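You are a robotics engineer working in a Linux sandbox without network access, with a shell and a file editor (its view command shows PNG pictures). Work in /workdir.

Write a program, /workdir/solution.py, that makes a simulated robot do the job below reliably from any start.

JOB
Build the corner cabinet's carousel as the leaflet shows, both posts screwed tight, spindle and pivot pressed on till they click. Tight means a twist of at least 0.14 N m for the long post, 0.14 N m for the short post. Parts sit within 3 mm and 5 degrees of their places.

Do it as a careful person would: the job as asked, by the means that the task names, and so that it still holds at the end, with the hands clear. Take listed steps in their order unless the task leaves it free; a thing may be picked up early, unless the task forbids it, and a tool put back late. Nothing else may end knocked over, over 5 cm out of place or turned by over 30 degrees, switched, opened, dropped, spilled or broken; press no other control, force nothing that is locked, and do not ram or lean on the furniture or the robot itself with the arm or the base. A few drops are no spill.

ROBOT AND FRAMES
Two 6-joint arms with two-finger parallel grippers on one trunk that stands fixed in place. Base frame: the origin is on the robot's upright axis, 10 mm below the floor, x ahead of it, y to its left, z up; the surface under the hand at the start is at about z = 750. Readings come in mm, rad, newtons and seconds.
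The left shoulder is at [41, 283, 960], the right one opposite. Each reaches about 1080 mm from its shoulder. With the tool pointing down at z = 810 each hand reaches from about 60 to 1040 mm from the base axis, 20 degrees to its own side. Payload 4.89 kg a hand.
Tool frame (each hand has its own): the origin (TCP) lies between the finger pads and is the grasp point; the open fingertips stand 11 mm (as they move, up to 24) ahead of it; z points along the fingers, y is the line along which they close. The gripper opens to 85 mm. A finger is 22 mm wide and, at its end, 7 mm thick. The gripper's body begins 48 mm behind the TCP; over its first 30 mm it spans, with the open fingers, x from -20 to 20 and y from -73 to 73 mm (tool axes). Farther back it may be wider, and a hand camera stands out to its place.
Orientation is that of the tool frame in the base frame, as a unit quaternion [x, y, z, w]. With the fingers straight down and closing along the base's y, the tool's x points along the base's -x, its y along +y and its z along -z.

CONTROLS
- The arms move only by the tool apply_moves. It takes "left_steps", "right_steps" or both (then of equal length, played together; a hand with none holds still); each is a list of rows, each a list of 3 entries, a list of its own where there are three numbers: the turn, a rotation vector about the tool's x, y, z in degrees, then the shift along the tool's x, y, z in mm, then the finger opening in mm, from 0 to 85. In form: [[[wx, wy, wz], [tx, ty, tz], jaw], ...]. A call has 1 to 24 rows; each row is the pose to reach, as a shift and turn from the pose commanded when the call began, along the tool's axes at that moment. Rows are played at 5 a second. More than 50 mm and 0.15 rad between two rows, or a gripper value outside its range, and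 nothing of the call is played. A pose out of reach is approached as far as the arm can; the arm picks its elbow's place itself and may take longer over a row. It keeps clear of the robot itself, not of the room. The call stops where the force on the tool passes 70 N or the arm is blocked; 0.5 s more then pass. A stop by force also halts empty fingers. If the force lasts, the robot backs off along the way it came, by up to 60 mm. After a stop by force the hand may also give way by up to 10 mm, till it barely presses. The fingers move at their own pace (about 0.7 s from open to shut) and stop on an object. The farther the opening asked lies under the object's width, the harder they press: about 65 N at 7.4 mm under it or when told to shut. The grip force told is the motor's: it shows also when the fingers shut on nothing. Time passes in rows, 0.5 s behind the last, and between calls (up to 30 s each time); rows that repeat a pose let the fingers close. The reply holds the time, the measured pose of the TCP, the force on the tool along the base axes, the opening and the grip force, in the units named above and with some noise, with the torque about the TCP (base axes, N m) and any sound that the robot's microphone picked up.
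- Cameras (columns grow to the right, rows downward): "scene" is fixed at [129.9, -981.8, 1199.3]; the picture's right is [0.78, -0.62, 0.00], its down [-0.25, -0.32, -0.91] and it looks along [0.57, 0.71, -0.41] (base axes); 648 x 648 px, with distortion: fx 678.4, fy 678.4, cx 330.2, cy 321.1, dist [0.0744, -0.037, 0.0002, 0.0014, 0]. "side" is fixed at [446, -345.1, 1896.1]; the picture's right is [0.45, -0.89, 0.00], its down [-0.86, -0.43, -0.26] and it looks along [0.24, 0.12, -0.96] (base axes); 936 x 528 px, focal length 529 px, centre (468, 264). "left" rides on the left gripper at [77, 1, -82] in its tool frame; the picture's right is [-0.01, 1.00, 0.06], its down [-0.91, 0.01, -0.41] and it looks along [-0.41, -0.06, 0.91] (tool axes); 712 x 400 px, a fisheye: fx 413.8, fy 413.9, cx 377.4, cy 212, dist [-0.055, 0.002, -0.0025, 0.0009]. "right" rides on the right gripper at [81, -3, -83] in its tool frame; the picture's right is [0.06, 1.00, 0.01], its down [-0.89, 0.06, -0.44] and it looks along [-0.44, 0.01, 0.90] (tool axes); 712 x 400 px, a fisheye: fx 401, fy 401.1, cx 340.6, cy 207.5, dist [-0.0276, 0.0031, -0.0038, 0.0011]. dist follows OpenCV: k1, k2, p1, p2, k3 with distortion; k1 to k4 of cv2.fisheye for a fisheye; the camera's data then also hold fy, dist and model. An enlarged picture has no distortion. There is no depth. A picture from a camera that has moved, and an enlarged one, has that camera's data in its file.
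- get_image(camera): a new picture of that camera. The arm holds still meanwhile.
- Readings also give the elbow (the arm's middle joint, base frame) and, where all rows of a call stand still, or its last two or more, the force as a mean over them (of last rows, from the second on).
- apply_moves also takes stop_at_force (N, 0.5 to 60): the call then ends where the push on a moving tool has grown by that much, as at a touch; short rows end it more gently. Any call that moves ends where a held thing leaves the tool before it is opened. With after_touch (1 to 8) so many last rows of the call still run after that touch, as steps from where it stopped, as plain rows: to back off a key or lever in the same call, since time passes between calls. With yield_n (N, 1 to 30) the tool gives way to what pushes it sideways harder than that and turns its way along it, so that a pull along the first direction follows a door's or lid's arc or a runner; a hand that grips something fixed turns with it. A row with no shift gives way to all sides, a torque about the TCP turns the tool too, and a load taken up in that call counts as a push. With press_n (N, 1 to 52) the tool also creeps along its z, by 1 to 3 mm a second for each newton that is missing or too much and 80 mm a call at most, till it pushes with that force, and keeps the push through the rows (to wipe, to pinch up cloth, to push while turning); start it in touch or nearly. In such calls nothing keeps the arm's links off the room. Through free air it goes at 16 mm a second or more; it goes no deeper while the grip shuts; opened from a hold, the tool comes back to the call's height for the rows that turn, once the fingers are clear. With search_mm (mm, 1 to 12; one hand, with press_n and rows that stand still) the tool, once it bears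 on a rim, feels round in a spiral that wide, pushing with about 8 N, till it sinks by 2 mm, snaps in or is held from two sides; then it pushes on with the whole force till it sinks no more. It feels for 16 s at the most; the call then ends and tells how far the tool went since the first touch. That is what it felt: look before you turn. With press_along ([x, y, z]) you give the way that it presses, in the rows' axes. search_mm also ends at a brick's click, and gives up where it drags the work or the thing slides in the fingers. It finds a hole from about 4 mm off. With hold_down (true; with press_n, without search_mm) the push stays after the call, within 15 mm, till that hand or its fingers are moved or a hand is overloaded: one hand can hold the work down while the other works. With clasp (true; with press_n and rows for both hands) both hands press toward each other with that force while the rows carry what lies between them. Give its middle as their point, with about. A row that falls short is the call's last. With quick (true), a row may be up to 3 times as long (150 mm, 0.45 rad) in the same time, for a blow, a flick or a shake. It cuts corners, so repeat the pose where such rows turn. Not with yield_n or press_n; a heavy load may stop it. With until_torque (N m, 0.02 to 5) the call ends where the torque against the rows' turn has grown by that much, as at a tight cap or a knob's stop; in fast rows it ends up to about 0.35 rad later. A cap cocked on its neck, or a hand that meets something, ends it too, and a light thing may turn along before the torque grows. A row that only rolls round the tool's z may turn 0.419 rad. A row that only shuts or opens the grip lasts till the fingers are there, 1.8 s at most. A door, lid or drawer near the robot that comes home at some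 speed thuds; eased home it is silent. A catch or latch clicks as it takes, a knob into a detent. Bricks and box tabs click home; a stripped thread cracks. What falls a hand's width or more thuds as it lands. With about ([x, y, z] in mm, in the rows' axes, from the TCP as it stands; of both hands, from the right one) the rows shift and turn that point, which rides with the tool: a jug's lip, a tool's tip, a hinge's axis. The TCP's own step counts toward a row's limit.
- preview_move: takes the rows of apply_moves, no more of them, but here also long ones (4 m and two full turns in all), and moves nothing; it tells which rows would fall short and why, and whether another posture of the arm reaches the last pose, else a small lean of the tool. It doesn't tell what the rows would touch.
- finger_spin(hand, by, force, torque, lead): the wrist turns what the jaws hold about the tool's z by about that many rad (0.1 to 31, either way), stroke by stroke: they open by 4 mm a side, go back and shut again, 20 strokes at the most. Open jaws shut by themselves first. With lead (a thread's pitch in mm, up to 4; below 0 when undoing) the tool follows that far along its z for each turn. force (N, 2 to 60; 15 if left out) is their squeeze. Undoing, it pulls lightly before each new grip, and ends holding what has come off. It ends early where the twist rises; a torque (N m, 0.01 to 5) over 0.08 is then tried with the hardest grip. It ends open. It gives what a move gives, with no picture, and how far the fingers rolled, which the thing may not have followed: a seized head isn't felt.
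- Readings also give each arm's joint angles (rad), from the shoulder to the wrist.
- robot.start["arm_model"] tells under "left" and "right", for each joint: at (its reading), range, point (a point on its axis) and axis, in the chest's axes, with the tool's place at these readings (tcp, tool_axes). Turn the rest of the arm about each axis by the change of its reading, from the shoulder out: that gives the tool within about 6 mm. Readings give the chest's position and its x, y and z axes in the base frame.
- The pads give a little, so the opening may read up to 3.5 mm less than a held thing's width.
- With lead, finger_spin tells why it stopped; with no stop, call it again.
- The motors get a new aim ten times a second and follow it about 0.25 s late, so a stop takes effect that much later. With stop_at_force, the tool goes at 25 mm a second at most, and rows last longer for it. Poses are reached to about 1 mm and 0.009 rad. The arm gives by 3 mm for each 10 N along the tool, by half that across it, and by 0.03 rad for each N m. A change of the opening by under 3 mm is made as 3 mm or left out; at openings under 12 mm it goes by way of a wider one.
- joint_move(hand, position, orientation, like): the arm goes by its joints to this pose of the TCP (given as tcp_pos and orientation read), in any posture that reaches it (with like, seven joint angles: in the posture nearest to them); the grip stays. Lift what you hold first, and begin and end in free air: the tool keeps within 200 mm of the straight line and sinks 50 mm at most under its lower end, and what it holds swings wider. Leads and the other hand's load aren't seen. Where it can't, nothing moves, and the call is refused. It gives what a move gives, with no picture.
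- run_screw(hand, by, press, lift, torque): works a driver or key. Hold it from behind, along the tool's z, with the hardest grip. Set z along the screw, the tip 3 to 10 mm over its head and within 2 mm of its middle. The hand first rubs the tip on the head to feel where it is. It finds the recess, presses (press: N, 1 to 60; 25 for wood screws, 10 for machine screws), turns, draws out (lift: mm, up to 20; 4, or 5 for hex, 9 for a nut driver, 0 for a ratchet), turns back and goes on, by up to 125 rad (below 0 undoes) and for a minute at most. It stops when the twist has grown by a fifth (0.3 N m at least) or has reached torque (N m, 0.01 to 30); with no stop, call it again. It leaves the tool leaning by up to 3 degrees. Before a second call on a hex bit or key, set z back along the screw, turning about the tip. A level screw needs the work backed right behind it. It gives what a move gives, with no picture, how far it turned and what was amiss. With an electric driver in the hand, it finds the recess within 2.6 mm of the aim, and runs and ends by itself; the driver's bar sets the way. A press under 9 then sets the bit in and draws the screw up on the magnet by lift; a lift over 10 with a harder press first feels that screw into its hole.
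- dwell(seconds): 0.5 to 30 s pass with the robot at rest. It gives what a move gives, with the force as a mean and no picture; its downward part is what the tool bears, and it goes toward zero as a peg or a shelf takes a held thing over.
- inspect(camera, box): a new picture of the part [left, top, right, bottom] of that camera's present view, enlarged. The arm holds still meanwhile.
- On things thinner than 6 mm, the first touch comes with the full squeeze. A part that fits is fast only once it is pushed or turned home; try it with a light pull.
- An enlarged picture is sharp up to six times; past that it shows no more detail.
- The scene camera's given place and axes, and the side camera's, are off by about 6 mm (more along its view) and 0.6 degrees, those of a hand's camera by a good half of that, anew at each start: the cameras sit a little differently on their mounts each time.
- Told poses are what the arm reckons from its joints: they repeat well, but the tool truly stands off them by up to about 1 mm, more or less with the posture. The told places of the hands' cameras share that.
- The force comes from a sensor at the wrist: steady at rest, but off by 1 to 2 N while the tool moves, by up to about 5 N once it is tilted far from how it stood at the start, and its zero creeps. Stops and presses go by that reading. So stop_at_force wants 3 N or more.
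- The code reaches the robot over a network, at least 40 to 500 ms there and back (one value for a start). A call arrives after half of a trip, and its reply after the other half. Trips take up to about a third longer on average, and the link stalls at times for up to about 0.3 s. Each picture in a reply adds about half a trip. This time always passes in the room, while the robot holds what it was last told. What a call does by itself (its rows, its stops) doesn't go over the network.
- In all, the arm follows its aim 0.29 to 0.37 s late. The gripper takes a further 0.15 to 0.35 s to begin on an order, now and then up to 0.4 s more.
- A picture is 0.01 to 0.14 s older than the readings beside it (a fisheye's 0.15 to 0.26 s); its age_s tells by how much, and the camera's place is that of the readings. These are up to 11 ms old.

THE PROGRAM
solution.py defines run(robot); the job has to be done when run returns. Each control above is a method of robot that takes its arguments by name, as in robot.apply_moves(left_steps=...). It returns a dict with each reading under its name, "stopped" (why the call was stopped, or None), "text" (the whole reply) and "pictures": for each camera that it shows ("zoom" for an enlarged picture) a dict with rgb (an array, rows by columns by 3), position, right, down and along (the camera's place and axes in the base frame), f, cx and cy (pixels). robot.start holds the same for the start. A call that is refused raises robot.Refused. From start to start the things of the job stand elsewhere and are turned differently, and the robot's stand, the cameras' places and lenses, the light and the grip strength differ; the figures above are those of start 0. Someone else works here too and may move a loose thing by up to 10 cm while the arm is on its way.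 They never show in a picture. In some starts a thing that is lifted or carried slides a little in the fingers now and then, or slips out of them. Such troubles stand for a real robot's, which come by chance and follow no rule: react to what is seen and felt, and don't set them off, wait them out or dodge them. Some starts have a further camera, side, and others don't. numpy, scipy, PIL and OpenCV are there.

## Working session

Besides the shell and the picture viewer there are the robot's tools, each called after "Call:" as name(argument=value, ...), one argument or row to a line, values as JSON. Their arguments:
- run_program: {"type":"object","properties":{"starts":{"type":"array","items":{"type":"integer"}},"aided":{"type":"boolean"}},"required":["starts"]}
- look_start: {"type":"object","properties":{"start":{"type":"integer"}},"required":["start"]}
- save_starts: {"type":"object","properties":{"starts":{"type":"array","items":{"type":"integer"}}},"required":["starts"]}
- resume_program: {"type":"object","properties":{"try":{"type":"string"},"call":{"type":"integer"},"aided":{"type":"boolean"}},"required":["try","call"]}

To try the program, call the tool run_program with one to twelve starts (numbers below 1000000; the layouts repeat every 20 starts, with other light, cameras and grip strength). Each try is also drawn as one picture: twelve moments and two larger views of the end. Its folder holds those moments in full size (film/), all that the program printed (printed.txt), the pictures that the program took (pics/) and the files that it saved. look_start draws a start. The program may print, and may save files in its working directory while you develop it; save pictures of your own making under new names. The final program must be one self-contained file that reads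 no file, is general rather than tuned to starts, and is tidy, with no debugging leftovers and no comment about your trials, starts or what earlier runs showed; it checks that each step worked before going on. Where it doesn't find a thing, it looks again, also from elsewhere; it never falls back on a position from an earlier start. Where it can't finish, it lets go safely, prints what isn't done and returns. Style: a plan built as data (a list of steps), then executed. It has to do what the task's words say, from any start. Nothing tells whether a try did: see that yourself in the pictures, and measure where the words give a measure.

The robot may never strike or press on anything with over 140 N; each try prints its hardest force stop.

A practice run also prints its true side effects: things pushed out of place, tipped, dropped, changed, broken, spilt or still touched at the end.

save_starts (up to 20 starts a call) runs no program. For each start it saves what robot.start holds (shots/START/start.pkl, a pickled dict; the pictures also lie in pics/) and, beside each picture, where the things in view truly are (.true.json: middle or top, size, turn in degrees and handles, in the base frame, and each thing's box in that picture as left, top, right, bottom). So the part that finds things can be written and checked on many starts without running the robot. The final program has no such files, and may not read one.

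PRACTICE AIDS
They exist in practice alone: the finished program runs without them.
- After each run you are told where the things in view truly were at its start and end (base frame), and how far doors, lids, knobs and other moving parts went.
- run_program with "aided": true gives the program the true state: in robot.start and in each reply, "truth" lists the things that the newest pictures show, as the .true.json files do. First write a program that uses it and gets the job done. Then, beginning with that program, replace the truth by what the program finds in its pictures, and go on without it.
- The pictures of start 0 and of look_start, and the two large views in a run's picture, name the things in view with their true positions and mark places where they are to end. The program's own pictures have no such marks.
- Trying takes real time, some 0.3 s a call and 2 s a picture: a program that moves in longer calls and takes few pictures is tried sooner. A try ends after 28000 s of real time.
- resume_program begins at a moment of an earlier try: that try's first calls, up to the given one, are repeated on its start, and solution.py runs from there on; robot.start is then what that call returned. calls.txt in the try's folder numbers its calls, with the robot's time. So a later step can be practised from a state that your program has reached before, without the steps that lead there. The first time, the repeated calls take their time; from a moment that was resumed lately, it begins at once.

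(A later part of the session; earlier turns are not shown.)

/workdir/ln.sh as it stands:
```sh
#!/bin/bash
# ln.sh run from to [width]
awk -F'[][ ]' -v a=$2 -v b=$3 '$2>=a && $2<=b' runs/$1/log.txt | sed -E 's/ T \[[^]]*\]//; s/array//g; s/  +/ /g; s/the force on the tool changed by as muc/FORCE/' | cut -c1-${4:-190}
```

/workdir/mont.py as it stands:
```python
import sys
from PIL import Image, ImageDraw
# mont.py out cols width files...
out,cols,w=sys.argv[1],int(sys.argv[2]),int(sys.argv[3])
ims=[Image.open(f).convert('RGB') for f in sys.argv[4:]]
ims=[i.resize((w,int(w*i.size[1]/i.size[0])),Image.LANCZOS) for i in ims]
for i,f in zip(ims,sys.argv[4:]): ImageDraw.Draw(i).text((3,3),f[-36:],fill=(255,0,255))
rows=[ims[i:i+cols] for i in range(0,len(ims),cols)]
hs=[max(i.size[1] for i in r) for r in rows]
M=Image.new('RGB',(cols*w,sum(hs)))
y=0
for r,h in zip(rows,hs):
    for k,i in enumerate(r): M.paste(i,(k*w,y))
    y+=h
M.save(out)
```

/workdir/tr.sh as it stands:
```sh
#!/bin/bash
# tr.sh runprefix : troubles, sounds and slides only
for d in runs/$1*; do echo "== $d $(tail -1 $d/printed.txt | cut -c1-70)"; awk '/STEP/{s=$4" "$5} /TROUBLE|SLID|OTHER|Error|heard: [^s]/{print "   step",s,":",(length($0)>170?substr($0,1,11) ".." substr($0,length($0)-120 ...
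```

```bash
cd /workdir && ./ln.sh 016_start33 455 471 200; grep -h "PIN shelf" runs/016*/log.txt | sed -E 's/.*PIN shelf \[([^]]*)\].*/\1/' | tr ' ' '\n' | grep . | sort -n | head -12 | tr '\n' ' '
```

```text
[455 1283] l 21 [ 493.85 -240.44 1131.78] [-47.9 18. -0.2] F [-0.7 -1.4 0.5] o 43.6 0.1 
[457 1286] l 6 [ 457.16 -200.15 1097.27] [-47.9 50.2 -0.1] F [-0.2 -2.2 1.6] o 43.6 0.1 
[458 1286] PIN short post [0.86 0.74] [ 506. -271.2 956.9] d [-0.2 0.4 -0.6] r [-0. -0. 0.] 
[459 1292] l 12 [ 532.15 117.01 1047.99] [-21. 0.1 -0. ] F [-0.2 -0.9 0.4] o 43.6 0.1 
[461 1295] l 6 [388.65 172.51 960.17] [-21.2 36. 0.2] F [-0.6 -1.9 1.1] o 43.6 0.1 
[462 1295] PIN shelf [0.85 0.85] [579.4 74.8 745.8] d [ 0.1 -0.1 0.2] r [ 0. -0. -0.] err [ 0.4 -0.2 -0.4] yaw -0.3 tilt 0
[462 1295] GRASP left roll -33 tilt 40 o 62 0.0s
[463 1306] l 2 [388.65 172.51 960.27] [-21.2 35.9 0.1] F [-0.9 -1.8 1. ] o 61.7 0.0 
[464 1309] l 11 [559.37 98.79 808.9 ] [-51.4 39.9 -0.2] F [-0.5 -1.9 0.6] o 61.7 0.0 
[465 1309] PIN shelf [0.82] [578.7 75.2 745.6] d [-0.7 0.4 -0.2] r [-0. -0. -0.] err [-0.3 0.2 -0.6] yaw -0.4 tilt 0
[466 1314] l 9 {'stop_at_force': 6} [576.27 78.69 777.8 ] [-51.4 39.9 -0.1] F [-0.6 -1. 0.8] o 61.7 0.1 
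[467 1316] l 2 [576.17 78.79 778.6 ] [-51.3 39.8 -0.3] F [-1.2 -1.1 2. ] o 49.2 17.5 
[468 1317] l 3 [576.27 78.49 787.6 ] [-51.3 39.8 -0.3] F [-0.6 -1.9 -1.6] o 49.2 18.4 
[469 1320] l 2 [576.17 79.19 798.2 ] [-51.7 40.2 0.3] F [-0.5 -1.4 -2.1] o 49.2 38.1 
[470 1322] l 24 [575.67 78.89 956.3 ] [-51.2 40.1 -0.3] F [-0.2 -1.6 -0.1] o 0.0 4.3 the held thing left the tool; the comma 
[470 1322] TROUBLE the shelf is not where it was
[471 1324] l 2 [575.67 78.79 956.4 ] [-51.2 40.1 -0.3] F [ 0. -1.3 0. ] o 85.1 0.1 
0.69 0.7 0.7 0.7 0.7 0.71 0.71 0.71 0.71 0.72 0.72 0.73 
```

Call:
run_program(
  starts=[40,41,43,45,47,48,51,52,54,58,63,72],
)

```text
start 40: the program ran to its end; ended at 979 s after 403 calls; force stops 0; side effects: none; picture: runs/017_start40/film.png
truly, at the start (base frame, mm): carousel base middle [647.0, -164.0, 771.0], turned 101.0 degrees; thrust bearing middle [809.0, 144.0, 775.0], turned 42.0 degrees; carousel shelf middle [611.0, 96.0, 769.0], turned -79.0 degrees; shelf divider middle [825.0, -18.0, 779.0], turned 171.0 degrees; shelf divider middle [831.0, 16.0, 779.0], turned 171.0 degrees; shelf divider middle [836.0, 51.0, 779.0], turned 171.0 degrees; shelf divider middle [841.0, 86.0, 779.0], turned 171.0 degrees; lock ring middle [878.0, 135.0, 776.0], turned 173.0 degrees; spacer sleeve middle [831.0, 262.0, 800.0], turned 54.0 degrees; thrust bearing middle [839.0, -430.0, 775.0], turned 7.0 degrees; carousel shelf middle [626.0, -502.0, 769.0], turned -17.0 degrees; shelf divider middle [851.0, -251.0, 779.0], turned -168.0 degrees; shelf divider middle [858.0, -285.0, 779.0], turned -168.0 degrees; shelf divider middle [866.0, -320.0, 779.0], turned -168.0 degrees; shelf divider middle [873.0, -355.0, 779.0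], turned -168.0 degrees; lock ring middle [909.0, -399.0, 776.0], turned 111.0 degrees
truly, at the end (base frame, mm): carousel base middle [648.0, -164.0, 771.0], turned 99.0 degrees; thrust bearing middle [649.0, -165.0, 784.0], turned 23.0 degrees; carousel shelf middle [648.0, -164.0, 808.0], turned -78.0 degrees; shelf divider middle [825.0, -18.0, 779.0], turned 171.0 degrees; shelf divider middle [831.0, 16.0, 779.0], turned 171.0 degrees; shelf divider middle [720.0, -148.0, 817.0], turned 12.0 degrees; shelf divider middle [632.0, -89.0, 817.0], turned 102.0 degrees; lock ring middle [878.0, 135.0, 776.0], turned 173.0 degrees; spacer sleeve middle [831.0, 262.0, 800.0], turned 54.0 degrees; thrust bearing middle [839.0, -430.0, 775.0], turned 7.0 degrees; carousel shelf middle [626.0, -502.0, 769.0], turned -17.0 degrees; shelf divider middle [574.0, -179.0, 817.0], turned -168.0 degrees; shelf divider middle [663.0, -238.0, 817.0], turned -78.0 degrees; shelf divider middle [866.0, -320.0, 779.0], turned -168.0 degrees; shelf divider middle [873.0, -355.0, 779.0], turned -168.0 degrees; lock ring middle [909.0, -399.0, 776.0], turned 111.0 degrees
Stopped, as the lock ring is not where it was. Not fitted: lock ring, sleeve, short post, bearing, shelf, divider, divider, divider, divider, lock ring, spindle, pivot.

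start 41: the program ran to its end; ended at 1669 s after 681 calls; force stops 0; side effects: none; picture: runs/017_start41/film.png
truly, at the start (base frame, mm): carousel base middle [578.0, -119.0, 755.0], turned -56.0 degrees; thrust bearing middle [794.0, 214.0, 759.0], turned -138.0 degrees; carousel shelf middle [531.0, 187.0, 752.0], turned 85.0 degrees; shelf divider middle [854.0, 55.0, 762.0], turned -172.0 degrees; shelf divider middle [849.0, 92.0, 762.0], turned -172.0 degrees; shelf divider middle [843.0, 129.0, 762.0], turned -172.0 degrees; shelf divider middle [838.0, 166.0, 762.0], turned -172.0 degrees; lock ring middle [886.0, 219.0, 760.0], turned -110.0 degrees; spacer sleeve middle [717.0, 198.0, 781.0], turned -104.0 degrees; thrust bearing middle [898.0, -301.0, 759.0], turned 179.0 degrees; carousel shelf middle [645.0, -399.0, 752.0], turned -62.0 degrees; shelf divider middle [900.0, -126.0, 762.0], turned -170.0 degrees; shelf divider middle [907.0, -163.0, 762.0], turned -170.0 degrees; shelf divider middle [914.0, -200.0, 762.0], turned -170.0 degrees; shelf divider middle [920.0, -236.0, 762.0], turned -170.0 degrees; lock ring middle [982.0, -290.0, 760.0], turned -3.0 degrees
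truly, at the end (base frame, mm): carousel base middle [579.0, -120.0, 755.0], turned -61.0 degrees; thrust bearing middle [579.0, -119.0, 768.0], turned -77.0 degrees; carousel shelf middle [579.0, -119.0, 793.0], turned 122.0 degrees; shelf divider middle [645.0, -75.0, 962.0], turned -146.0 degrees; shelf divider middle [535.0, -55.0, 962.0], turned 125.0 degrees; shelf divider middle [647.0, -76.0, 803.0], turned 32.0 degrees; shelf divider middle [537.0, -53.0, 803.0], turned 122.0 degrees; lock ring middle [579.0, -119.0, 978.0], turned -136.0 degrees; spacer sleeve middle [580.0, -119.0, 873.0], turned -132.0 degrees; thrust bearing middle [579.0, -120.0, 928.0], turned -162.0 degrees; carousel shelf middle [579.0, -120.0, 952.0], turned -55.0 degrees; shelf divider middle [624.0, -185.0, 962.0], turned 125.0 degrees; shelf divider middle [514.0, -165.0, 962.0], turned -145.0 degrees; shelf divider middle [621.0, -188.0, 803.0], turned -58.0 degrees; shelf divider middle [511.0, -161.0, 803.0], turned -148.0 degrees; lock ring middle [580.0, -120.0, 818.0], turned -1.0 degrees
The carousel is built.

start 43: the program ran to its end; ended at 983 s after 391 calls; force stops 0; side effects: none; picture: runs/017_start43/film.png
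truly, at the start (base frame, mm): carousel base middle [616.0, -167.0, 760.0], turned -56.0 degrees; thrust bearing middle [737.0, 173.0, 764.0], turned -80.0 degrees; carousel shelf middle [482.0, 159.0, 757.0], turned -94.0 degrees; shelf divider middle [773.0, -14.0, 768.0], turned 177.0 degrees; shelf divider middle [775.0, 23.0, 768.0], turned 177.0 degrees; shelf divider middle [777.0, 60.0, 768.0], turned 177.0 degrees; shelf divider middle [779.0, 97.0, 768.0], turned 177.0 degrees; lock ring middle [812.0, 146.0, 765.0], turned -47.0 degrees; spacer sleeve middle [750.0, 278.0, 790.0], turned 0.0 degrees; thrust bearing middle [879.0, -384.0, 764.0], turned 10.0 degrees; carousel shelf middle [619.0, -529.0, 757.0], turned -50.0 degrees; shelf divider middle [822.0, -231.0, 768.0], turned -149.0 degrees; shelf divider middle [841.0, -263.0, 768.0], turned -149.0 degrees; shelf divider middle [860.0, -294.0, 768.0], turned -149.0 degrees; shelf divider middle [879.0, -326.0, 768.0], turned -149.0 degrees; lock ring middle [947.0, -382.0, 765.0], turned -93.0 degrees
truly, at the end (base frame, mm): carousel base middle [617.0, -167.0, 760.0], turned -57.0 degrees; thrust bearing middle [617.0, -167.0, 774.0], turned -106.0 degrees; carousel shelf middle [617.0, -168.0, 798.0], turned -56.0 degrees; shelf divider middle [773.0, -14.0, 768.0], turned 177.0 degrees; shelf divider middle [775.0, 23.0, 768.0], turned 177.0 degrees; shelf divider middle [682.0, -123.0, 808.0], turned 34.0 degrees; shelf divider middle [573.0, -103.0, 808.0], turned 124.0 degrees; lock ring middle [812.0, 146.0, 765.0], turned -47.0 degrees; spacer sleeve middle [750.0, 278.0, 790.0], turned 0.0 degrees; thrust bearing middle [879.0, -384.0, 764.0], turned 10.0 degrees; carousel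 shelf middle [619.0, -529.0, 757.0], turned -50.0 degrees; shelf divider middle [553.0, -212.0, 808.0], turned -146.0 degrees; shelf divider middle [851.0, -278.0, 775.0], turned -149.0 degrees; shelf divider middle [862.0, -295.0, 768.0], turned -149.0 degrees; shelf divider middle [880.0, -326.0, 768.0], turned -149.0 degrees; lock ring middle [948.0, -381.0, 765.0], turned -93.0 degrees
Stopped, as the divider is not where it was. Not fitted: divider, lock ring, sleeve, short post, bearing, shelf, divider, divider, divider, divider, lock ring, spindle, pivot.

start 45: the program ran to its end; ended at 1691 s after 697 calls; force stops 0; side effects: none; picture: runs/017_start45/film.png
truly, at the start (base frame, mm): carousel base middle [565.0, 27.0, 757.0], turned 162.0 degrees; thrust bearing middle [781.0, 296.0, 761.0], turned -65.0 degrees; carousel shelf middle [561.0, 324.0, 754.0], turned -74.0 degrees; shelf divider middle [851.0, 139.0, 765.0], turned -172.0 degrees; shelf divider middle [846.0, 176.0, 765.0], turned -172.0 degrees; shelf divider middle [841.0, 214.0, 765.0], turned -172.0 degrees; shelf divider middle [836.0, 251.0, 765.0], turned -172.0 degrees; lock ring middle [857.0, 326.0, 762.0], turned 106.0 degrees; spacer sleeve middle [771.0, 426.0, 788.0], turned 23.0 degrees; thrust bearing middle [890.0, -223.0, 761.0], turned 61.0 degrees; carousel shelf middle [622.0, -289.0, 754.0], turned -77.0 degrees; shelf divider middle [866.0, -54.0, 765.0], turned -162.0 degrees; shelf divider middle [878.0, -90.0, 765.0], turned -162.0 degrees; shelf divider middle [890.0, -126.0, 765.0], turned -162.0 degrees; shelf divider middle [902.0, -161.0, 765.0], turned -162.0 degrees; lock ring middle [958.0, -227.0, 762.0], turned -53.0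 degrees
truly, at the end (base frame, mm): carousel base middle [566.0, 27.0, 757.0], turned 161.0 degrees; thrust bearing middle [566.0, 27.0, 771.0], turned -98.0 degrees; carousel shelf middle [566.0, 27.0, 796.0], turned -108.0 degrees; shelf divider middle [489.0, 51.0, 966.0], turned 163.0 degrees; shelf divider middle [590.0, 105.0, 966.0], turned 73.0 degrees; shelf divider middle [490.0, 52.0, 806.0], turned 162.0 degrees; shelf divider middle [591.0, 104.0, 806.0], turned 72.0 degrees; lock ring middle [566.0, 27.0, 982.0], turned 58.0 degrees; spacer sleeve middle [566.0, 27.0, 877.0], turned -10.0 degrees; thrust bearing middle [567.0, 27.0, 931.0], turned 89.0 degrees; carousel shelf middle [566.0, 27.0, 956.0], turned -17.0 degrees; shelf divider middle [543.0, -48.0, 966.0], turned -107.0 degrees; shelf divider middle [643.0, 4.0, 966.0], turned 163.0 degrees; shelf divider middle [542.0, -49.0, 806.0], turned -108.0 degrees; shelf divider middle [642.0, 2.0, 806.0], turned -18.0 degrees; lock ring middle [566.0, 27.0, 821.0], turned -71.0 degrees
The carousel is built.

start 47: the program ran to its end; ended at 1970 s after 740 calls; force stops 0; side effects: none; picture: runs/017_start47/film.png
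truly, at the start (base frame, mm): carousel base middle [462.0, -170.0, 760.0], turned -76.0 degrees; thrust bearing middle [711.0, 92.0, 764.0], turned 159.0 degrees; carousel shelf middle [484.0, 157.0, 757.0], turned -172.0 degrees; shelf divider middle [780.0, -70.0, 767.0], turned -173.0 degrees; shelf divider middle [776.0, -33.0, 767.0], turned -173.0 degrees; shelf divider middle [772.0, 5.0, 767.0], turned -173.0 degrees; shelf divider middle [767.0, 42.0, 767.0], turned -173.0 degrees; lock ring middle [781.0, 131.0, 765.0], turned -166.0 degrees; spacer sleeve middle [707.0, 219.0, 790.0], turned 78.0 degrees; thrust bearing middle [721.0, -443.0, 764.0], turned -159.0 degrees; carousel shelf middle [458.0, -566.0, 757.0], turned -136.0 degrees; shelf divider middle [738.0, -260.0, 767.0], turned -172.0 degrees; shelf divider middle [743.0, -297.0, 767.0], turned -172.0 degrees; shelf divider middle [748.0, -335.0, 767.0], turned -172.0 degrees; shelf divider middle [753.0, -372.0, 767.0], turned -172.0 degrees; lock ring middle [793.0, -431.0, 765.0], turned 6.0 degrees
truly, at the end (base frame, mm): carousel base middle [462.0, -169.0, 760.0], turned -76.0 degrees; thrust bearing middle [462.0, -170.0, 773.0], turned 128.0 degrees; carousel shelf middle [462.0, -169.0, 798.0], turned -166.0 degrees; shelf divider middle [597.0, -3.0, 739.0], turned 93.0 degrees; shelf divider middle [386.0, -189.0, 969.0], turned -166.0 degrees; shelf divider middle [539.0, -149.0, 808.0], turned 14.0 degrees; shelf divider middle [442.0, -90.0, 808.0], turned 104.0 degrees; lock ring middle [780.0, 133.0, 765.0], turned -165.0 degrees; spacer sleeve middle [461.0, -169.0, 880.0], turned 32.0 degrees; thrust bearing middle [462.0, -169.0, 934.0], turned -130.0 degrees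; carousel shelf middle [462.0, -169.0, 959.0], turned 14.0 degrees; shelf divider middle [540.0, -149.0, 969.0], turned -166.0 degrees; shelf divider middle [481.0, -246.0, 808.0], turned -76.0 degrees; shelf divider middle [383.0, -188.0, 808.0], turned -166.0 degrees; shelf divider middle [442.0, -92.0, 969.0], turned -75.0 degrees; lock ring middle [462.0, -169.0, 824.0], turned 35.0 degrees
Stopped, as the divider is not where it was. Not fitted: divider, lock ring, spindle, pivot.

start 48: the program ran to its end; ended at 1546 s after 656 calls; force stops 0; side effects: none; picture: runs/017_start48/film.png
truly, at the start (base frame, mm): carousel base middle [581.0, -240.0, 765.0], turned -94.0 degrees; thrust bearing middle [867.0, -39.0, 768.0], turned -15.0 degrees; carousel shelf middle [630.0, 47.0, 762.0], turned 60.0 degrees; shelf divider middle [852.0, -216.0, 772.0], turned 166.0 degrees; shelf divider middle [861.0, -180.0, 772.0], turned 166.0 degrees; shelf divider middle [869.0, -144.0, 772.0], turned 166.0 degrees; shelf divider middle [878.0, -108.0, 772.0], turned 166.0 degrees; lock ring middle [939.0, -64.0, 769.0], turned -63.0 degrees; spacer sleeve middle [882.0, 76.0, 795.0], turned -137.0 degrees; thrust bearing middle [703.0, -604.0, 769.0], turned -39.0 degrees; carousel shelf middle [448.0, -584.0, 762.0], turned 96.0 degrees; shelf divider middle [792.0, -425.0, 772.0], turned 169.0 degrees; shelf divider middle [785.0, -461.0, 772.0], turned 169.0 degrees; shelf divider middle [777.0, -497.0, 772.0], turned 169.0 degrees; shelf divider middle [770.0, -534.0, 772.0], turned 169.0 degrees; lock ring middle [794.0, -593.0, 769.0], turned 1.0 degrees
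truly, at the end (base frame, mm): carousel base middle [580.0, -240.0, 765.0], turned -94.0 degrees; thrust bearing middle [581.0, -240.0, 936.0], turned -64.0 degrees; carousel shelf middle [580.0, -240.0, 961.0], turned -4.0 degrees; shelf divider middle [586.0, -161.0, 971.0], turned -94.0 degrees; shelf divider middle [501.0, -234.0, 971.0], turned 176.0 degrees; shelf divider middle [659.0, -245.0, 971.0], turned 176.0 degrees; shelf divider middle [575.0, -319.0, 971.0], turned -94.0 degrees; lock ring middle [580.0, -240.0, 986.0], turned -112.0 degrees; spacer sleeve middle [580.0, -239.0, 883.0], turned -171.0 degrees; thrust bearing middle [580.0, -240.0, 778.0], turned -13.0 degrees; carousel shelf middle [580.0, -240.0, 803.0], turned -93.0 degrees; shelf divider middle [576.0, -320.0, 813.0], turned -93.0 degrees; shelf divider middle [659.0, -245.0, 812.0], turned 177.0 degrees; shelf divider middle [501.0, -236.0, 813.0], turned 177.0 degrees; shelf divider middle [584.0, -162.0, 812.0], turned 87.0 degrees; lock ring middle [580.0, -240.0, 828.0], turned 57.0 degrees
The carousel is built.

start 51: the program ran to its end; ended at 1507 s after 649 calls; force stops 0; side effects: none; picture: runs/017_start51/film.png
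truly, at the start (base frame, mm): carousel base middle [597.0, -20.0, 760.0], turned 75.0 degrees; thrust bearing middle [734.0, 307.0, 764.0], turned -81.0 degrees; carousel shelf middle [530.0, 294.0, 757.0], turned -76.0 degrees; shelf divider middle [831.0, 143.0, 767.0], turned -164.0 degrees; shelf divider middle [821.0, 178.0, 767.0], turned -164.0 degrees; shelf divider middle [811.0, 212.0, 767.0], turned -164.0 degrees; shelf divider middle [801.0, 246.0, 767.0], turned -164.0 degrees; lock ring middle [804.0, 326.0, 765.0], turned 104.0 degrees; spacer sleeve middle [718.0, 402.0, 789.0], turned 41.0 degrees; thrust bearing middle [884.0, -269.0, 764.0], turned 15.0 degrees; carousel shelf middle [706.0, -450.0, 757.0], turned -57.0 degrees; shelf divider middle [877.0, -85.0, 767.0], turned -164.0 degrees; shelf divider middle [888.0, -119.0, 767.0], turned -164.0 degrees; shelf divider middle [898.0, -153.0, 767.0], turned -164.0 degrees; shelf divider middle [908.0, -187.0, 767.0], turned -164.0 degrees; lock ring middle [954.0, -225.0, 765.0], turned -114.0 degrees
truly, at the end (base frame, mm): carousel base middle [597.0, -20.0, 760.0], turned 74.0 degrees; thrust bearing middle [598.0, -21.0, 773.0], turned -109.0 degrees; carousel shelf middle [597.0, -21.0, 796.0], turned 164.0 degrees; shelf divider middle [525.0, -1.0, 958.0], turned 165.0 degrees; shelf divider middle [618.0, 54.0, 958.0], turned 75.0 degrees; shelf divider middle [525.0, 0.0, 806.0], turned 164.0 degrees; shelf divider middle [618.0, 51.0, 806.0], turned 74.0 degrees; lock ring middle [597.0, -20.0, 821.0], turned 49.0 degrees; spacer sleeve middle [597.0, -20.0, 873.0], turned -3.0 degrees; thrust bearing middle [597.0, -20.0, 925.0], turned 45.0 degrees; carousel shelf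 middle [598.0, -20.0, 948.0], turned -15.0 degrees; shelf divider middle [578.0, -94.0, 958.0], turned -105.0 degrees; shelf divider middle [672.0, -40.0, 958.0], turned 165.0 degrees; shelf divider middle [670.0, -42.0, 806.0], turned -16.0 degrees; shelf divider middle [576.0, -94.0, 806.0], turned -106.0 degrees; lock ring middle [597.0, -20.0, 973.0], turned -84.0 degrees
The carousel is built.

start 52: the program ran to its end; ended at 1809 s after 678 calls; force stops 0; side effects: none; picture: runs/017_start52/film.png
truly, at the start (base frame, mm): carousel base middle [538.0, -29.0, 766.0], turned -122.0 degrees; thrust bearing middle [736.0, 311.0, 769.0], turned 6.0 degrees; carousel shelf middle [472.0, 260.0, 763.0], turned -93.0 degrees; shelf divider middle [805.0, 131.0, 773.0], turned -169.0 degrees; shelf divider middle [798.0, 166.0, 773.0], turned -169.0 degrees; shelf divider middle [791.0, 201.0, 773.0], turned -169.0 degrees; shelf divider middle [784.0, 236.0, 773.0], turned -169.0 degrees; lock ring middle [808.0, 315.0, 770.0], turned -159.0 degrees; spacer sleeve middle [693.0, 216.0, 791.0], turned 8.0 degrees; thrust bearing middle [868.0, -273.0, 769.0], turned 79.0 degrees; carousel shelf middle [594.0, -377.0, 763.0], turned -76.0 degrees; shelf divider middle [819.0, -92.0, 773.0], turned -152.0 degrees; shelf divider middle [836.0, -124.0, 773.0], turned -152.0 degrees; shelf divider middle [852.0, -156.0, 773.0], turned -152.0 degrees; shelf divider middle [869.0, -187.0, 773.0], turned -152.0 degrees; lock ring middle [934.0, -233.0, 770.0], turned 98.0 degrees
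truly, at the end (base frame, mm): carousel base middle [538.0, -28.0, 766.0], turned -123.0 degrees; thrust bearing middle [538.0, -28.0, 779.0], turned -26.0 degrees; carousel shelf middle [538.0, -28.0, 802.0], turned -123.0 degrees; shelf divider middle [474.0, 14.0, 963.0], turned 147.0 degrees; shelf divider middle [580.0, 36.0, 963.0], turned -123.0 degrees; shelf divider middle [475.0, 12.0, 812.0], turned 148.0 degrees; shelf divider middle [579.0, 36.0, 812.0], turned 58.0 degrees; lock ring middle [537.0, -29.0, 827.0], turned -162.0 degrees; spacer sleeve middle [538.0, -29.0, 879.0], turned -10.0 degrees; thrust bearing middle [537.0, -29.0, 931.0], turned 105.0 degrees; carousel shelf middle [538.0, -28.0, 954.0], turned -33.0 degrees; shelf divider middle [602.0, -69.0, 812.0], turned -32.0 degrees; shelf divider middle [498.0, -92.0, 812.0], turned -123.0 degrees; shelf divider middle [602.0, -69.0, 963.0], turned 147.0 degrees; shelf divider middle [496.0, -92.0, 963.0], turned -123.0 degrees; lock ring middle [538.0, -28.0, 978.0], turned 111.0 degrees
The carousel is built.

start 54: the program ran to its end; ended at 1695 s after 688 calls; force stops 0; side effects: none; picture: runs/017_start54/film.png
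truly, at the start (base frame, mm): carousel base middle [522.0, 6.0, 765.0], turned -145.0 degrees; thrust bearing middle [693.0, 349.0, 769.0], turned -167.0 degrees; carousel shelf middle [450.0, 302.0, 762.0], turned -60.0 degrees; shelf divider middle [792.0, 164.0, 774.0], turned -166.0 degrees; shelf divider middle [783.0, 203.0, 774.0], turned -166.0 degrees; shelf divider middle [774.0, 242.0, 774.0], turned -166.0 degrees; shelf divider middle [764.0, 280.0, 774.0], turned -166.0 degrees; lock ring middle [789.0, 386.0, 770.0], turned 101.0 degrees; spacer sleeve middle [678.0, 457.0, 798.0], turned -12.0 degrees; thrust bearing middle [850.0, -173.0, 769.0], turned 150.0 degrees; carousel shelf middle [628.0, -318.0, 762.0], turned -74.0 degrees; shelf divider middle [845.0, -3.0, 774.0], turned -167.0 degrees; shelf divider middle [854.0, -41.0, 774.0], turned -167.0 degrees; shelf divider middle [863.0, -80.0, 774.0], turned -167.0 degrees; shelf divider middle [872.0, -119.0, 774.0], turned -167.0 degrees; lock ring middle [936.0, -174.0, 770.0], turned -74.0 degrees
truly, at the end (base frame, mm): carousel base middle [523.0, 6.0, 765.0], turned -146.0 degrees; thrust bearing middle [523.0, 6.0, 780.0], turned 170.0 degrees; carousel shelf middle [523.0, 7.0, 806.0], turned -145.0 degrees; shelf divider middle [591.0, 55.0, 986.0], turned -145.0 degrees; shelf divider middle [475.0, 75.0, 986.0], turned 125.0 degrees; shelf divider middle [592.0, 54.0, 816.0], turned 35.0 degrees; shelf divider middle [475.0, 75.0, 816.0], turned 125.0 degrees; lock ring middle [522.0, 7.0, 833.0], turned 57.0 degrees; spacer sleeve middle [523.0, 6.0, 892.0], turned -52.0 degrees; thrust bearing middle [523.0, 7.0, 949.0], turned 170.0 degrees; carousel shelf middle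 [523.0, 7.0, 975.0], turned -55.0 degrees; shelf divider middle [571.0, -61.0, 986.0], turned 125.0 degrees; shelf divider middle [454.0, -41.0, 986.0], turned -145.0 degrees; shelf divider middle [572.0, -64.0, 816.0], turned -55.0 degrees; shelf divider middle [453.0, -42.0, 816.0], turned -145.0 degrees; lock ring middle [523.0, 7.0, 1002.0], turned -84.0 degrees
The carousel is built.

start 58: the program ran to its end; ended at 2022 s after 792 calls; force stops 0; side effects: none; picture: runs/017_start58/film.png
truly, at the start (base frame, mm): carousel base middle [444.0, 61.0, 768.0], turned -70.0 degrees; thrust bearing middle [641.0, 386.0, 772.0], turned 98.0 degrees; carousel shelf middle [396.0, 348.0, 765.0], turned -101.0 degrees; shelf divider middle [687.0, 187.0, 776.0], turned -180.0 degrees; shelf divider middle [687.0, 224.0, 776.0], turned -180.0 degrees; shelf divider middle [687.0, 260.0, 776.0], turned -180.0 degrees; shelf divider middle [686.0, 297.0, 776.0], turned -180.0 degrees; lock ring middle [730.0, 367.0, 773.0], turned 11.0 degrees; spacer sleeve middle [647.0, 474.0, 798.0], turned -7.0 degrees; thrust bearing middle [758.0, -184.0, 772.0], turned 129.0 degrees; carousel shelf middle [529.0, -249.0, 765.0], turned -78.0 degrees; shelf divider middle [777.0, -7.0, 776.0], turned -170.0 degrees; shelf divider middle [783.0, -43.0, 776.0], turned -170.0 degrees; shelf divider middle [789.0, -79.0, 776.0], turned -170.0 degrees; shelf divider middle [795.0, -116.0, 776.0], turned -170.0 degrees; lock ring middle [847.0, -163.0, 773.0], turned 131.0 degrees
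truly, at the end (base frame, mm): carousel base middle [445.0, 60.0, 768.0], turned -71.0 degrees; thrust bearing middle [445.0, 61.0, 938.0], turned 57.0 degrees; carousel shelf middle [446.0, 60.0, 806.0], turned 109.0 degrees; shelf divider middle [517.0, 86.0, 971.0], turned -160.0 degrees; shelf divider middle [418.0, 132.0, 971.0], turned 110.0 degrees; shelf divider middle [520.0, 85.0, 815.0], turned 19.0 degrees; shelf divider middle [421.0, 133.0, 815.0], turned 109.0 degrees; lock ring middle [445.0, 61.0, 831.0], turned -29.0 degrees; spacer sleeve middle [445.0, 61.0, 885.0], turned -62.0 degrees; thrust bearing middle [445.0, 60.0, 782.0], turned 146.0 degrees; carousel shelf middle [445.0, 60.0, 962.0], turned 20.0 degrees; shelf divider middle [472.0, -13.0, 971.0], turned -70.0 degrees; shelf divider middle [371.0, 33.0, 971.0], turned -160.0 degrees; shelf divider middle [471.0, -14.0, 815.0], turned -71.0 degrees; shelf divider middle [372.0, 35.0, 815.0], turned -161.0 degrees; lock ring middle [444.0, 61.0, 987.0], turned -179.0 degrees
The carousel is built.

start 63: the program ran to its end; ended at 2555 s after 481 calls; force stops 0; side effects: none; picture: runs/017_start63/film.png
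truly, at the start (base frame, mm): carousel base middle [616.0, -167.0, 760.0], turned -56.0 degrees; thrust bearing middle [737.0, 173.0, 764.0], turned -80.0 degrees; carousel shelf middle [482.0, 159.0, 757.0], turned -94.0 degrees; shelf divider middle [773.0, -14.0, 768.0], turned 177.0 degrees; shelf divider middle [775.0, 23.0, 768.0], turned 177.0 degrees; shelf divider middle [777.0, 60.0, 768.0], turned 177.0 degrees; shelf divider middle [779.0, 97.0, 768.0], turned 177.0 degrees; lock ring middle [812.0, 146.0, 765.0], turned -47.0 degrees; spacer sleeve middle [750.0, 278.0, 790.0], turned 0.0 degrees; thrust bearing middle [879.0, -384.0, 764.0], turned 10.0 degrees; carousel shelf middle [619.0, -529.0, 757.0], turned -50.0 degrees; shelf divider middle [822.0, -231.0, 768.0], turned -149.0 degrees; shelf divider middle [841.0, -263.0, 768.0], turned -149.0 degrees; shelf divider middle [860.0, -294.0, 768.0], turned -149.0 degrees; shelf divider middle [879.0, -326.0, 768.0], turned -149.0 degrees; lock ring middle [947.0, -382.0, 765.0], turned -93.0 degrees
truly, at the end (base frame, mm): carousel base middle [616.0, -167.0, 760.0], turned -56.0 degrees; thrust bearing middle [737.0, 173.0, 764.0], turned -80.0 degrees; carousel shelf middle [482.0, 159.0, 757.0], turned -94.0 degrees; shelf divider middle [773.0, -14.0, 768.0], turned 177.0 degrees; shelf divider middle [775.0, 23.0, 768.0], turned 177.0 degrees; shelf divider middle [777.0, 60.0, 768.0], turned 177.0 degrees; shelf divider middle [779.0, 97.0, 768.0], turned 177.0 degrees; lock ring middle [812.0, 146.0, 765.0], turned -47.0 degrees; spacer sleeve middle [750.0, 278.0, 790.0], turned 0.0 degrees; thrust bearing middle [879.0, -384.0, 764.0], turned 10.0 degrees; carousel shelf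 middle [619.0, -529.0, 757.0], turned -50.0 degrees; shelf divider middle [822.0, -231.0, 768.0], turned -149.0 degrees; shelf divider middle [841.0, -263.0, 768.0], turned -149.0 degrees; shelf divider middle [860.0, -294.0, 768.0], turned -149.0 degrees; shelf divider middle [879.0, -326.0, 768.0], turned -149.0 degrees; lock ring middle [947.0, -382.0, 765.0], turned -93.0 degrees
Stopped, as no long post was found. Not fitted: long post, bearing, shelf, divider, divider, divider, divider, lock ring, sleeve, short post, bearing, shelf, divider, divider, divider, divider, lock ring, spindle, pivot.

start 72: the program ran to its end; ended at 1517 s after 674 calls; force stops 0; side effects: none; picture: runs/017_start72/film.png
truly, at the start (base frame, mm): carousel base middle [538.0, -29.0, 766.0], turned -122.0 degrees; thrust bearing middle [736.0, 311.0, 769.0], turned 6.0 degrees; carousel shelf middle [472.0, 260.0, 763.0], turned -93.0 degrees; shelf divider middle [805.0, 131.0, 773.0], turned -169.0 degrees; shelf divider middle [798.0, 166.0, 773.0], turned -169.0 degrees; shelf divider middle [791.0, 201.0, 773.0], turned -169.0 degrees; shelf divider middle [784.0, 236.0, 773.0], turned -169.0 degrees; lock ring middle [808.0, 315.0, 770.0], turned -159.0 degrees; spacer sleeve middle [693.0, 216.0, 791.0], turned 8.0 degrees; thrust bearing middle [868.0, -273.0, 769.0], turned 79.0 degrees; carousel shelf middle [594.0, -377.0, 763.0], turned -76.0 degrees; shelf divider middle [819.0, -92.0, 773.0], turned -152.0 degrees; shelf divider middle [836.0, -124.0, 773.0], turned -152.0 degrees; shelf divider middle [852.0, -156.0, 773.0], turned -152.0 degrees; shelf divider middle [869.0, -187.0, 773.0], turned -152.0 degrees; lock ring middle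 [934.0, -233.0, 770.0], turned 98.0 degrees
truly, at the end (base frame, mm): carousel base middle [537.0, -30.0, 766.0], turned -124.0 degrees; thrust bearing middle [537.0, -30.0, 779.0], turned -28.0 degrees; carousel shelf middle [538.0, -30.0, 802.0], turned -123.0 degrees; shelf divider middle [475.0, 12.0, 963.0], turned 146.0 degrees; shelf divider middle [581.0, 35.0, 963.0], turned -124.0 degrees; shelf divider middle [474.0, 11.0, 812.0], turned 147.0 degrees; shelf divider middle [579.0, 34.0, 812.0], turned 57.0 degrees; lock ring middle [538.0, -30.0, 827.0], turned -162.0 degrees; spacer sleeve middle [537.0, -30.0, 879.0], turned -12.0 degrees; thrust bearing middle [537.0, -30.0, 930.0], turned 105.0 degrees; carousel shelf middle [538.0, -29.0, 954.0], turned -34.0 degrees; shelf divider middle [601.0, -70.0, 812.0], turned -33.0 degrees; shelf divider middle [497.0, -94.0, 812.0], turned -123.0 degrees; shelf divider middle [601.0, -71.0, 963.0], turned 146.0 degrees; shelf divider middle [496.0, -92.0, 963.0], turned -124.0 degrees; lock ring middle [537.0, -30.0, 978.0], turned 126.0 degrees
The carousel is built.
```

```bash
cd /workdir; ./tr.sh 017 6 | sed -E 's/ T \[[^]]*\]//; s/  +/ /g' | cut -c1-140
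```

```text
== runs/017_start40 Stopped, as the lock ring is not where it was. Not fitted: lock ring, 
 step 7 lock : [304 791] TROUBLE the lock ring is not where it was
 step 7 lock : [325 831] TROUBLE the lock ring is not where it was
 step 7 lock : [346 870] TROUBLE the lock ring is not where it was
 step 7 lock : [367 908] TROUBLE the lock ring is not where it was
 step 7 lock : [388 948] TROUBLE the lock ring is not where it was
== runs/017_start41 The carousel is built.
 step 3 divider : [216 552] HELD divider [0.66, 0.72] d [ 0.1 0.1 -7. ] r [ 0.2 -0.2 -0.3] SLID
== runs/017_start43 Stopped, as the divider is not where it was. Not fitted: divider, lock
 step 6 divider : [275 721] TROUBLE the divider is not where it was
 step 6 divider : [304 795] TROUBLE the divider is not where it was
 step 6 divider : [328 845] TROUBLE the divider is not where it was
 step 6 divider : [352 894] TROUBLE the divider is not where it was
 step 6 divider : [376 944] TROUBLE the divider is not where it was
== runs/017_start45 The carousel is built.
 step 1 bearing : [151 386] TROUBLE the bearing is not where it was
 step 4 divider : [260 645] HELD divider [0.77, 0.81] d [ 0.2 -0. -4.4] r [ 0.2 -0. -0.3] SLID
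== runs/017_start47 Stopped, as the divider is not where it was. Not fitted: divider, lock
 step 12 divider : [491 1253] HELD divider [0.81, 0.85] d [ 0.6 0.2 -5.6] r [ 0. -0.3 0.1] SLID
 step 14 divider : [537 1378] r 24 [ 763.86 -72.99 1113.47] [5.8 0.1 0.1] F [ 0.1 -1. -0.3] o 0.0 46.9 the held thing left the tool; the com
 step 14 divider : [537 1378] TROUBLE the divider is not where it was
 step 14 divider : [556 1427] TROUBLE the divider is not where it was
 step 15 divider : [603 1547] TROUBLE the divider is not where it was
 step 15 divider : [632 1626] TROUBLE the divider is not where it was
== runs/017_start48 The carousel is built.
== runs/017_start51 The carousel is built.
 step 15 divider : [555 1312] HELD divider [0.74, 0.84] d [-0.1 0.2 -3.1] r [ 0. -0. 0.5] SLID
== runs/017_start52 The carousel is built.
== runs/017_start54 The carousel is built.
 step 1 bearing : [143 358] TROUBLE the bearing is not where it was
== runs/017_start58 The carousel is built.
 step 1 bearing : [141 356] l 21 [634.18 384.42 942.1 ] [12.2 40.2 -0.2] F [-0.1 1.2 -0.3] o 20.0 1.8 the held thing left the tool; the comm
 step 1 bearing : [141 356] TROUBLE the left arm was stopped: stopped in row 5 (left hand): the held thing left the tool; the commanded pose
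 step 1 bearing : [142 360] TROUBLE the bearing is not where it was
 step 10 bearing : [467 1176] TROUBLE the bearing is not where it was
 step 11 shelf : [590 1547] HELD shelf [0.37, 0.89] d [-0. -0.4 -6.7] r [-0.1 0.1 -0. ] SLID
 step 13 divider : [642 1679] HELD divider [0.73, 0.94] d [ -0.3 0.1 -11.5] r [ 0.3 0.1 -0.1] SLID
== runs/017_start63 Stopped, as no long post was found. Not fitted: long post, bearing, sh
 step 0 long : [86 223] HELD long post [0.51, 0.6, 0.66] d [16.4 5.7 -6. ] r [ 1.6 -4.3 -0. ] SLID
 step 0 long : [93 241] l 12 [ 616.45 -166.1 925.11] [128.8 0.1 0.2] F [-0.5 0. 0.1] o 33.7 0.0 ['heard: thud']
 step 0 long : [95 244] TROUBLE the long post is not where it was
 step 0 long : [172 684] TROUBLE no long post was found
 step 0 long : [248 1137] TROUBLE no long post was found
 step 0 long : [324 1596] TROUBLE no long post was found
== runs/017_start72 The carousel is built.
```

```bash
cd /workdir && awk '/STEP 7/{f=1} f' runs/017_start40/log.txt | sed -E 's/ T \[[^]]*\]//; s/  +/ /g' | head -24 | cut -c1-150; grep STOCK runs/017_start63/log.txt | head -13 | sed -E 's/array//g; s/  +/ /g' | cut -c1-150
```

```text
[297 774] STEP 7 lock ring cpu 153
[298 779] r 10 [ 908.49 -384.29 889.82] [67.3 -0.1 0.2] F [-0.7 -0.5 0.7] o 14.9 0.1 
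[300 782] r 7 [ 869.35 -440.25 876.22] [52.4 36.1 0.1] F [-1.7 0.1 1.1] o 14.9 0.0 
[301 782] PIN lock ring [0.91 0.94] [ 908.7 -398.9 769.9] d [ 0.3 -0.2 -0.4] r [-0. 0. -0.] 
[301 782] GRASP right roll -55 tilt 40 o 69 0.3s
[302 786] r 2 [ 869.35 -440.15 876.02] [52.4 36.1 0.1] F [-1.3 -0.1 1.2] o 69.1 0.1 
[303 791] r 19 [ 892.46 -370.81 823.43] [-60.1 39.9 0.2] F [-0.2 0.4 1.3] o 69.1 0.0 
[304 791] PIN lock ring [0.1] [ 901.5 -401.4 769.9] d [-7.1 -2.5 -0. ] r [ 0. 0. -0.] 
[304 791] TROUBLE the lock ring is not where it was
[305 794] r 2 [ 892.56 -370.81 823.63] [-60. 39.9 0.3] F [-0.1 0.3 1. ] o 85.3 0.0 
[306 797] r 8 [ 847.7 -322.41 1108.82] [-52. 0. 0.1] F [-0.3 -0.4 0.2] o 85.3 0.0 
[308 801] r 11 [ 679.49 -215.64 1001.21] [-37.1 36. -0.1] F [-0.5 0. 1.6] o 85.3 0.0 
[309 801] PIN tray [0.84 0.89] [ 879.4 -387.7 748.8] d [ 0.3 -0.4 -0.1] r [0. 0. 0.] 
[310 804] r 2 [ 679.59 -215.74 1001.41] [-37.2 35.9 -0.1] F [-0.3 -0.1 1.5] o 85.3 0.0 
[311 805] r 2 [ 710.28 -225.74 1021.01] [-37.7 36.1 -0.3] F [-0.4 0.3 0.8] o 85.3 0.0 
[313 810] r 11 [ 850.1 -357.3 1129.12] [-22.4 0. 0.3] F [-0.7 -0.6 0.4] o 85.3 0.0 
[314 810] STOCK lock ring [0.83] next 0.00 1s [(array([ 908., -399., 775.]), 'up')]
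[315 814] r 7 [ 922.09 -398.49 890.12] [-22.5 0. 0.2] F [-0.2 -0.5 0.6] o 85.3 0.2 
[317 817] r 6 [ 858.07 -371.61 875.45] [-22.5 36.1 -0.1] F [-0.3 0. 1.5] o 85.3 0.0 
[318 817] PIN lock ring [0.96 0.95] [ 908.8 -398.7 769.1] d [ 0.7 0.1 -0.7] r [-0. -0. -0.] 
[318 817] STEP 7 lock ring cpu 157
[319 821] r 6 [ 922.49 -398.49 889.22] [-22.7 -0.1 -0.2] F [-0.5 -0.8 0.5] o 85.3 0.1 
[321 824] r 6 [ 858.77 -371.61 875.35] [-22.6 35.9 0.3] F [-0.1 0.2 1.5] o 85.3 0.1 
[322 824] PIN lock ring [0.9 0.92] [ 908.7 -398.6 769.6] d [-0.1 0.1 0.5] r [0. 0. 0.] 
[47 111] STOCK base [0.8] next 0.00 4s [(([ 616., -166., 760.]), 'up')]
[55 134] STOCK tray [0.97] next 0.33 3s [(([ 897., -356., 748.]), 'up')]
[64 153] STOCK tray [0.88] next 0.59 3s [(([781., 132., 748.]), 'up')]
[70 163] STOCK divider [0.81, 0.76, 0.83, 0.76, 0.79, 0.81, 0.83, 0.78] next 0.00 4s 
[70 163] STOCK lock ring [0.85, 0.87] next 0.00 2s [(([812., 147., 765.]), 'up'), (([ 947., -381., 764.]), 'up')]
[70 163] STOCK bearing [0.88, 0.79] next 0.21 9s [(([ 879., -384., 763.]), 'up'), (([736., 173., 764.]), 'up')]
[70 163] STOCK sleeve [0.83] next 0.21 2s [(([749., 278., 790.]), 'up')]
[70 163] STOCK pivot [0.94] next 0.32 2s [(([ 940., -461., 770.]), 'up')]
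[70 163] STOCK long post [0.65] next 0.28 2s [(([827., 274., 832.]), 'up')]
[70 163] STOCK spindle [0.58] next 0.27 28s [(([ 815., -442., 749.]), 'LYING')]
[70 163] STOCK short post [0.75] next 0.34 5s [(([1005., -459., 783.]), 'up')]
[101 257] STOCK long post [] next 0.30 15s []
[106 279] STOCK long post [] next 0.26 14s []
```

```bash
cd /workdir && ./ln.sh 017_start63 76 95 160; ./ln.sh 017_start43 270 281 160; ./ln.sh 017_start47 533 537 160; ls runs/017_start63/fit_008* runs/017_start43/fit_02[789]*; python3 mont.py pics/a.png 3 500 runs/017_start40/fit_0304* runs/017_start63/fit_0086* runs/017_start63/fit_008[45]_base.jpg
```

```text
[76 206] l 11 [827.59 274.02 938.11] [ 0. 0.2 -0.1] F [-0.9 -0.4 -0.1] o 36.0 0.0 
[77 206] PIN long post [0.71] [827.6 273.9 741.5] d [ 0.3 -0.1 -0.2] r [ 0. -0. -0.] 
[78 209] l 8 {'stop_at_force': 6} [827.69 274.02 898.11] [ 0. 0.2 -0.1] F [-1.2 0.5 0.3] o 36.0 0.0 
[79 211] l 2 [827.69 273.92 898.11] [ 0. 0.2 -0.1] F [-1.1 0.3 0.6] o 24.1 57.7 
[80 212] l 3 [827.59 273.82 907.71] [ 0. 0.2 -0.1] F [-1.6 0.3 -1.2] o 24.1 57.5 
[81 214] l 3 [827.49 273.82 928.11] [ 0. 0.2 -0.1] F [-1.1 -0.2 -1.3] o 24.1 57.6 
[82 220] l 24 [ 616.15 -166.9 969.81] [-30.9 -0.1 -0.2] F [-0.7 0. -0.4] o 24.1 57.3 
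[84 223] l 8 [ 616.15 -166.9 970.61] [19.5 -0.1 0.1] F [-0.9 -0.4 -1.5] o 24.1 57.9 
[85 223] PIN base [0.95 0.94] [ 616.2 -166.3 737.5] d [0.5 0.1 0.2] r [0. 0. 0.] 
[86 223] HELD long post [0.51, 0.6, 0.66] d [16.4 5.7 -6. ] r [ 1.6 -4.3 -0. ] SLID
[87 226] l 2 [ 612.75 -167.8 955.21] [19.4 -4.4 0. ] F [-0.3 0.1 -0.1] o 24.1 58.0 
[88 230] l 17 {'stop_at_force': 8} [ 612.25 -166.9 932.01] [19.4 -4.6 0.1] F [-1. -0.9 -1. ] o 24.1 57.8 
[89 231] l 1 [ 611.95 -167.2 930.31] [19.4 -4.5 0. ] F [-1. -0.9 -0.2] o 24.1 57.9 
[90 235] l 16 [ 617.46 -162.6 929.63] [-100.5 -4.5 0.1] F [-1. -0.3 -1.2] o 24.1 58.3 
[91 236] l 1 [ 617.56 -162.6 929.73] [-100.5 -4.5 0.1] F [-0.9 -0.3 -1.3] o 24.1 58.2 
[92 238] l 2 [ 617.56 -162.6 929.73] [-100.5 -4.5 0.1] F [-0.9 -0.2 -0.7] o 33.7 0.1 
[93 241] l 12 [ 616.45 -166.1 925.11] [128.8 0.1 0.2] F [-0.5 0. 0.1] o 33.7 0.0 ['heard: thud']
[94 243] l 2 [ 616.45 -166.1 925.11] [128.8 0.1 0.2] F [-0.7 -0.2 0. ] o 0.0 46.9 
[95 244] l 1 [ 616.35 -166.3 922.11] [128.8 0.1 0.2] F [-0.2 0.2 -0.3] o 0.0 46.4 
[95 244] TROUBLE the long post is not where it was
[270 710] PIN divider [0.95] [ 840.4 -262.9 741.1] d [-0. -0.4 -0. ] r [0. 0. 0.1] 
[271 714] r 8 {'stop_at_force': 6} [ 840.28 -262.04 795.01] [31. -0. 0.] F [-1.5 -0.1 -1.2] o 14.8 0.0 
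[272 716] r 2 [ 840.28 -262.04 795.11] [31. -0. 0.] F [-1.4 -0.1 -0.6] o 4.1 73.0 
[273 718] r 3 [ 840.38 -262.04 804.61] [31. -0. 0.] F [-0.4 0. -1.8] o 4.1 73.0 
[274 719] r 3 [ 840.78 -261.94 824.11] [31. -0. 0.] F [-1.4 0.1 -1.5] o 4.1 73.0 
[275 721] r 13 [ 839.08 -262.84 904.21] [31.5 0.2 -0. ] F [-1.2 0.1 -0.8] o 0.0 61.9 the held thing left the tool; the comma 
[275 721] TROUBLE the divider is not where it was
[276 723] r 2 [ 839.28 -262.84 904.11] [31.5 0. -0.1] F [-1.4 0.1 -1. ] o 85.2 0.0 
[277 726] r 7 [ 736.99 -304.63 1100.91] [16.6 0. -0.2] F [-0.2 -0.1 -0.6] o 85.2 0.1 
[279 730] r 10 [ 568.89 -355.3 972.64] [16.5 36. 0.1] F [ 0.6 0.5 -0.8] o 85.2 0.0 
[280 730] STOCK divider [] next 0.36 6s []
[281 738] r 2 [ 568.99 -355.4 972.84] [16.5 36. 0.1] F [ 0.5 0.8 -0.9] o 85.2 0.0 
[533 1369] r 8 {'stop_at_force': 6} [779.96 -70.39 794.77] [ 6.8 -0.1 0.1] F [-0.4 -1. 0.4] o 14.8 0.1 
[534 1371] r 2 [780.46 -69.39 794.47] [ 6.8 -0.1 0.1] F [-0.4 -1.2 0.5] o 4.0 56.4 
[535 1373] r 3 [779.56 -69.49 804.07] [ 6.7 -0.1 -0. ] F [ 0.2 -1.8 -0.2] o 4.0 55.6 
[536 1374] r 3 [780.16 -69.69 824.07] [ 6.7 -0.1 0.1] F [-0.5 -0.3 -0.6] o 4.0 55.7 
[537 1378] r 24 [ 763.86 -72.99 1113.47] [5.8 0.1 0.1] F [ 0.1 -1. -0.3] o 0.0 46.9 the held thing left the tool; the comma ['heard: thud']
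[537 1378] TROUBLE the divider is not where it was
runs/017_start43/fit_0270_divider.jpg
runs/017_start43/fit_0292_divider.jpg
runs/017_start43/fit_0294_divider.jpg
runs/017_start43/fit_0296_divider.jpg
runs/017_start43/fit_0298_divider.jpg
runs/017_start63/fit_0083_base.jpg
runs/017_start63/fit_0085_base.jpg
runs/017_start63/fit_0086_held.jpg
```

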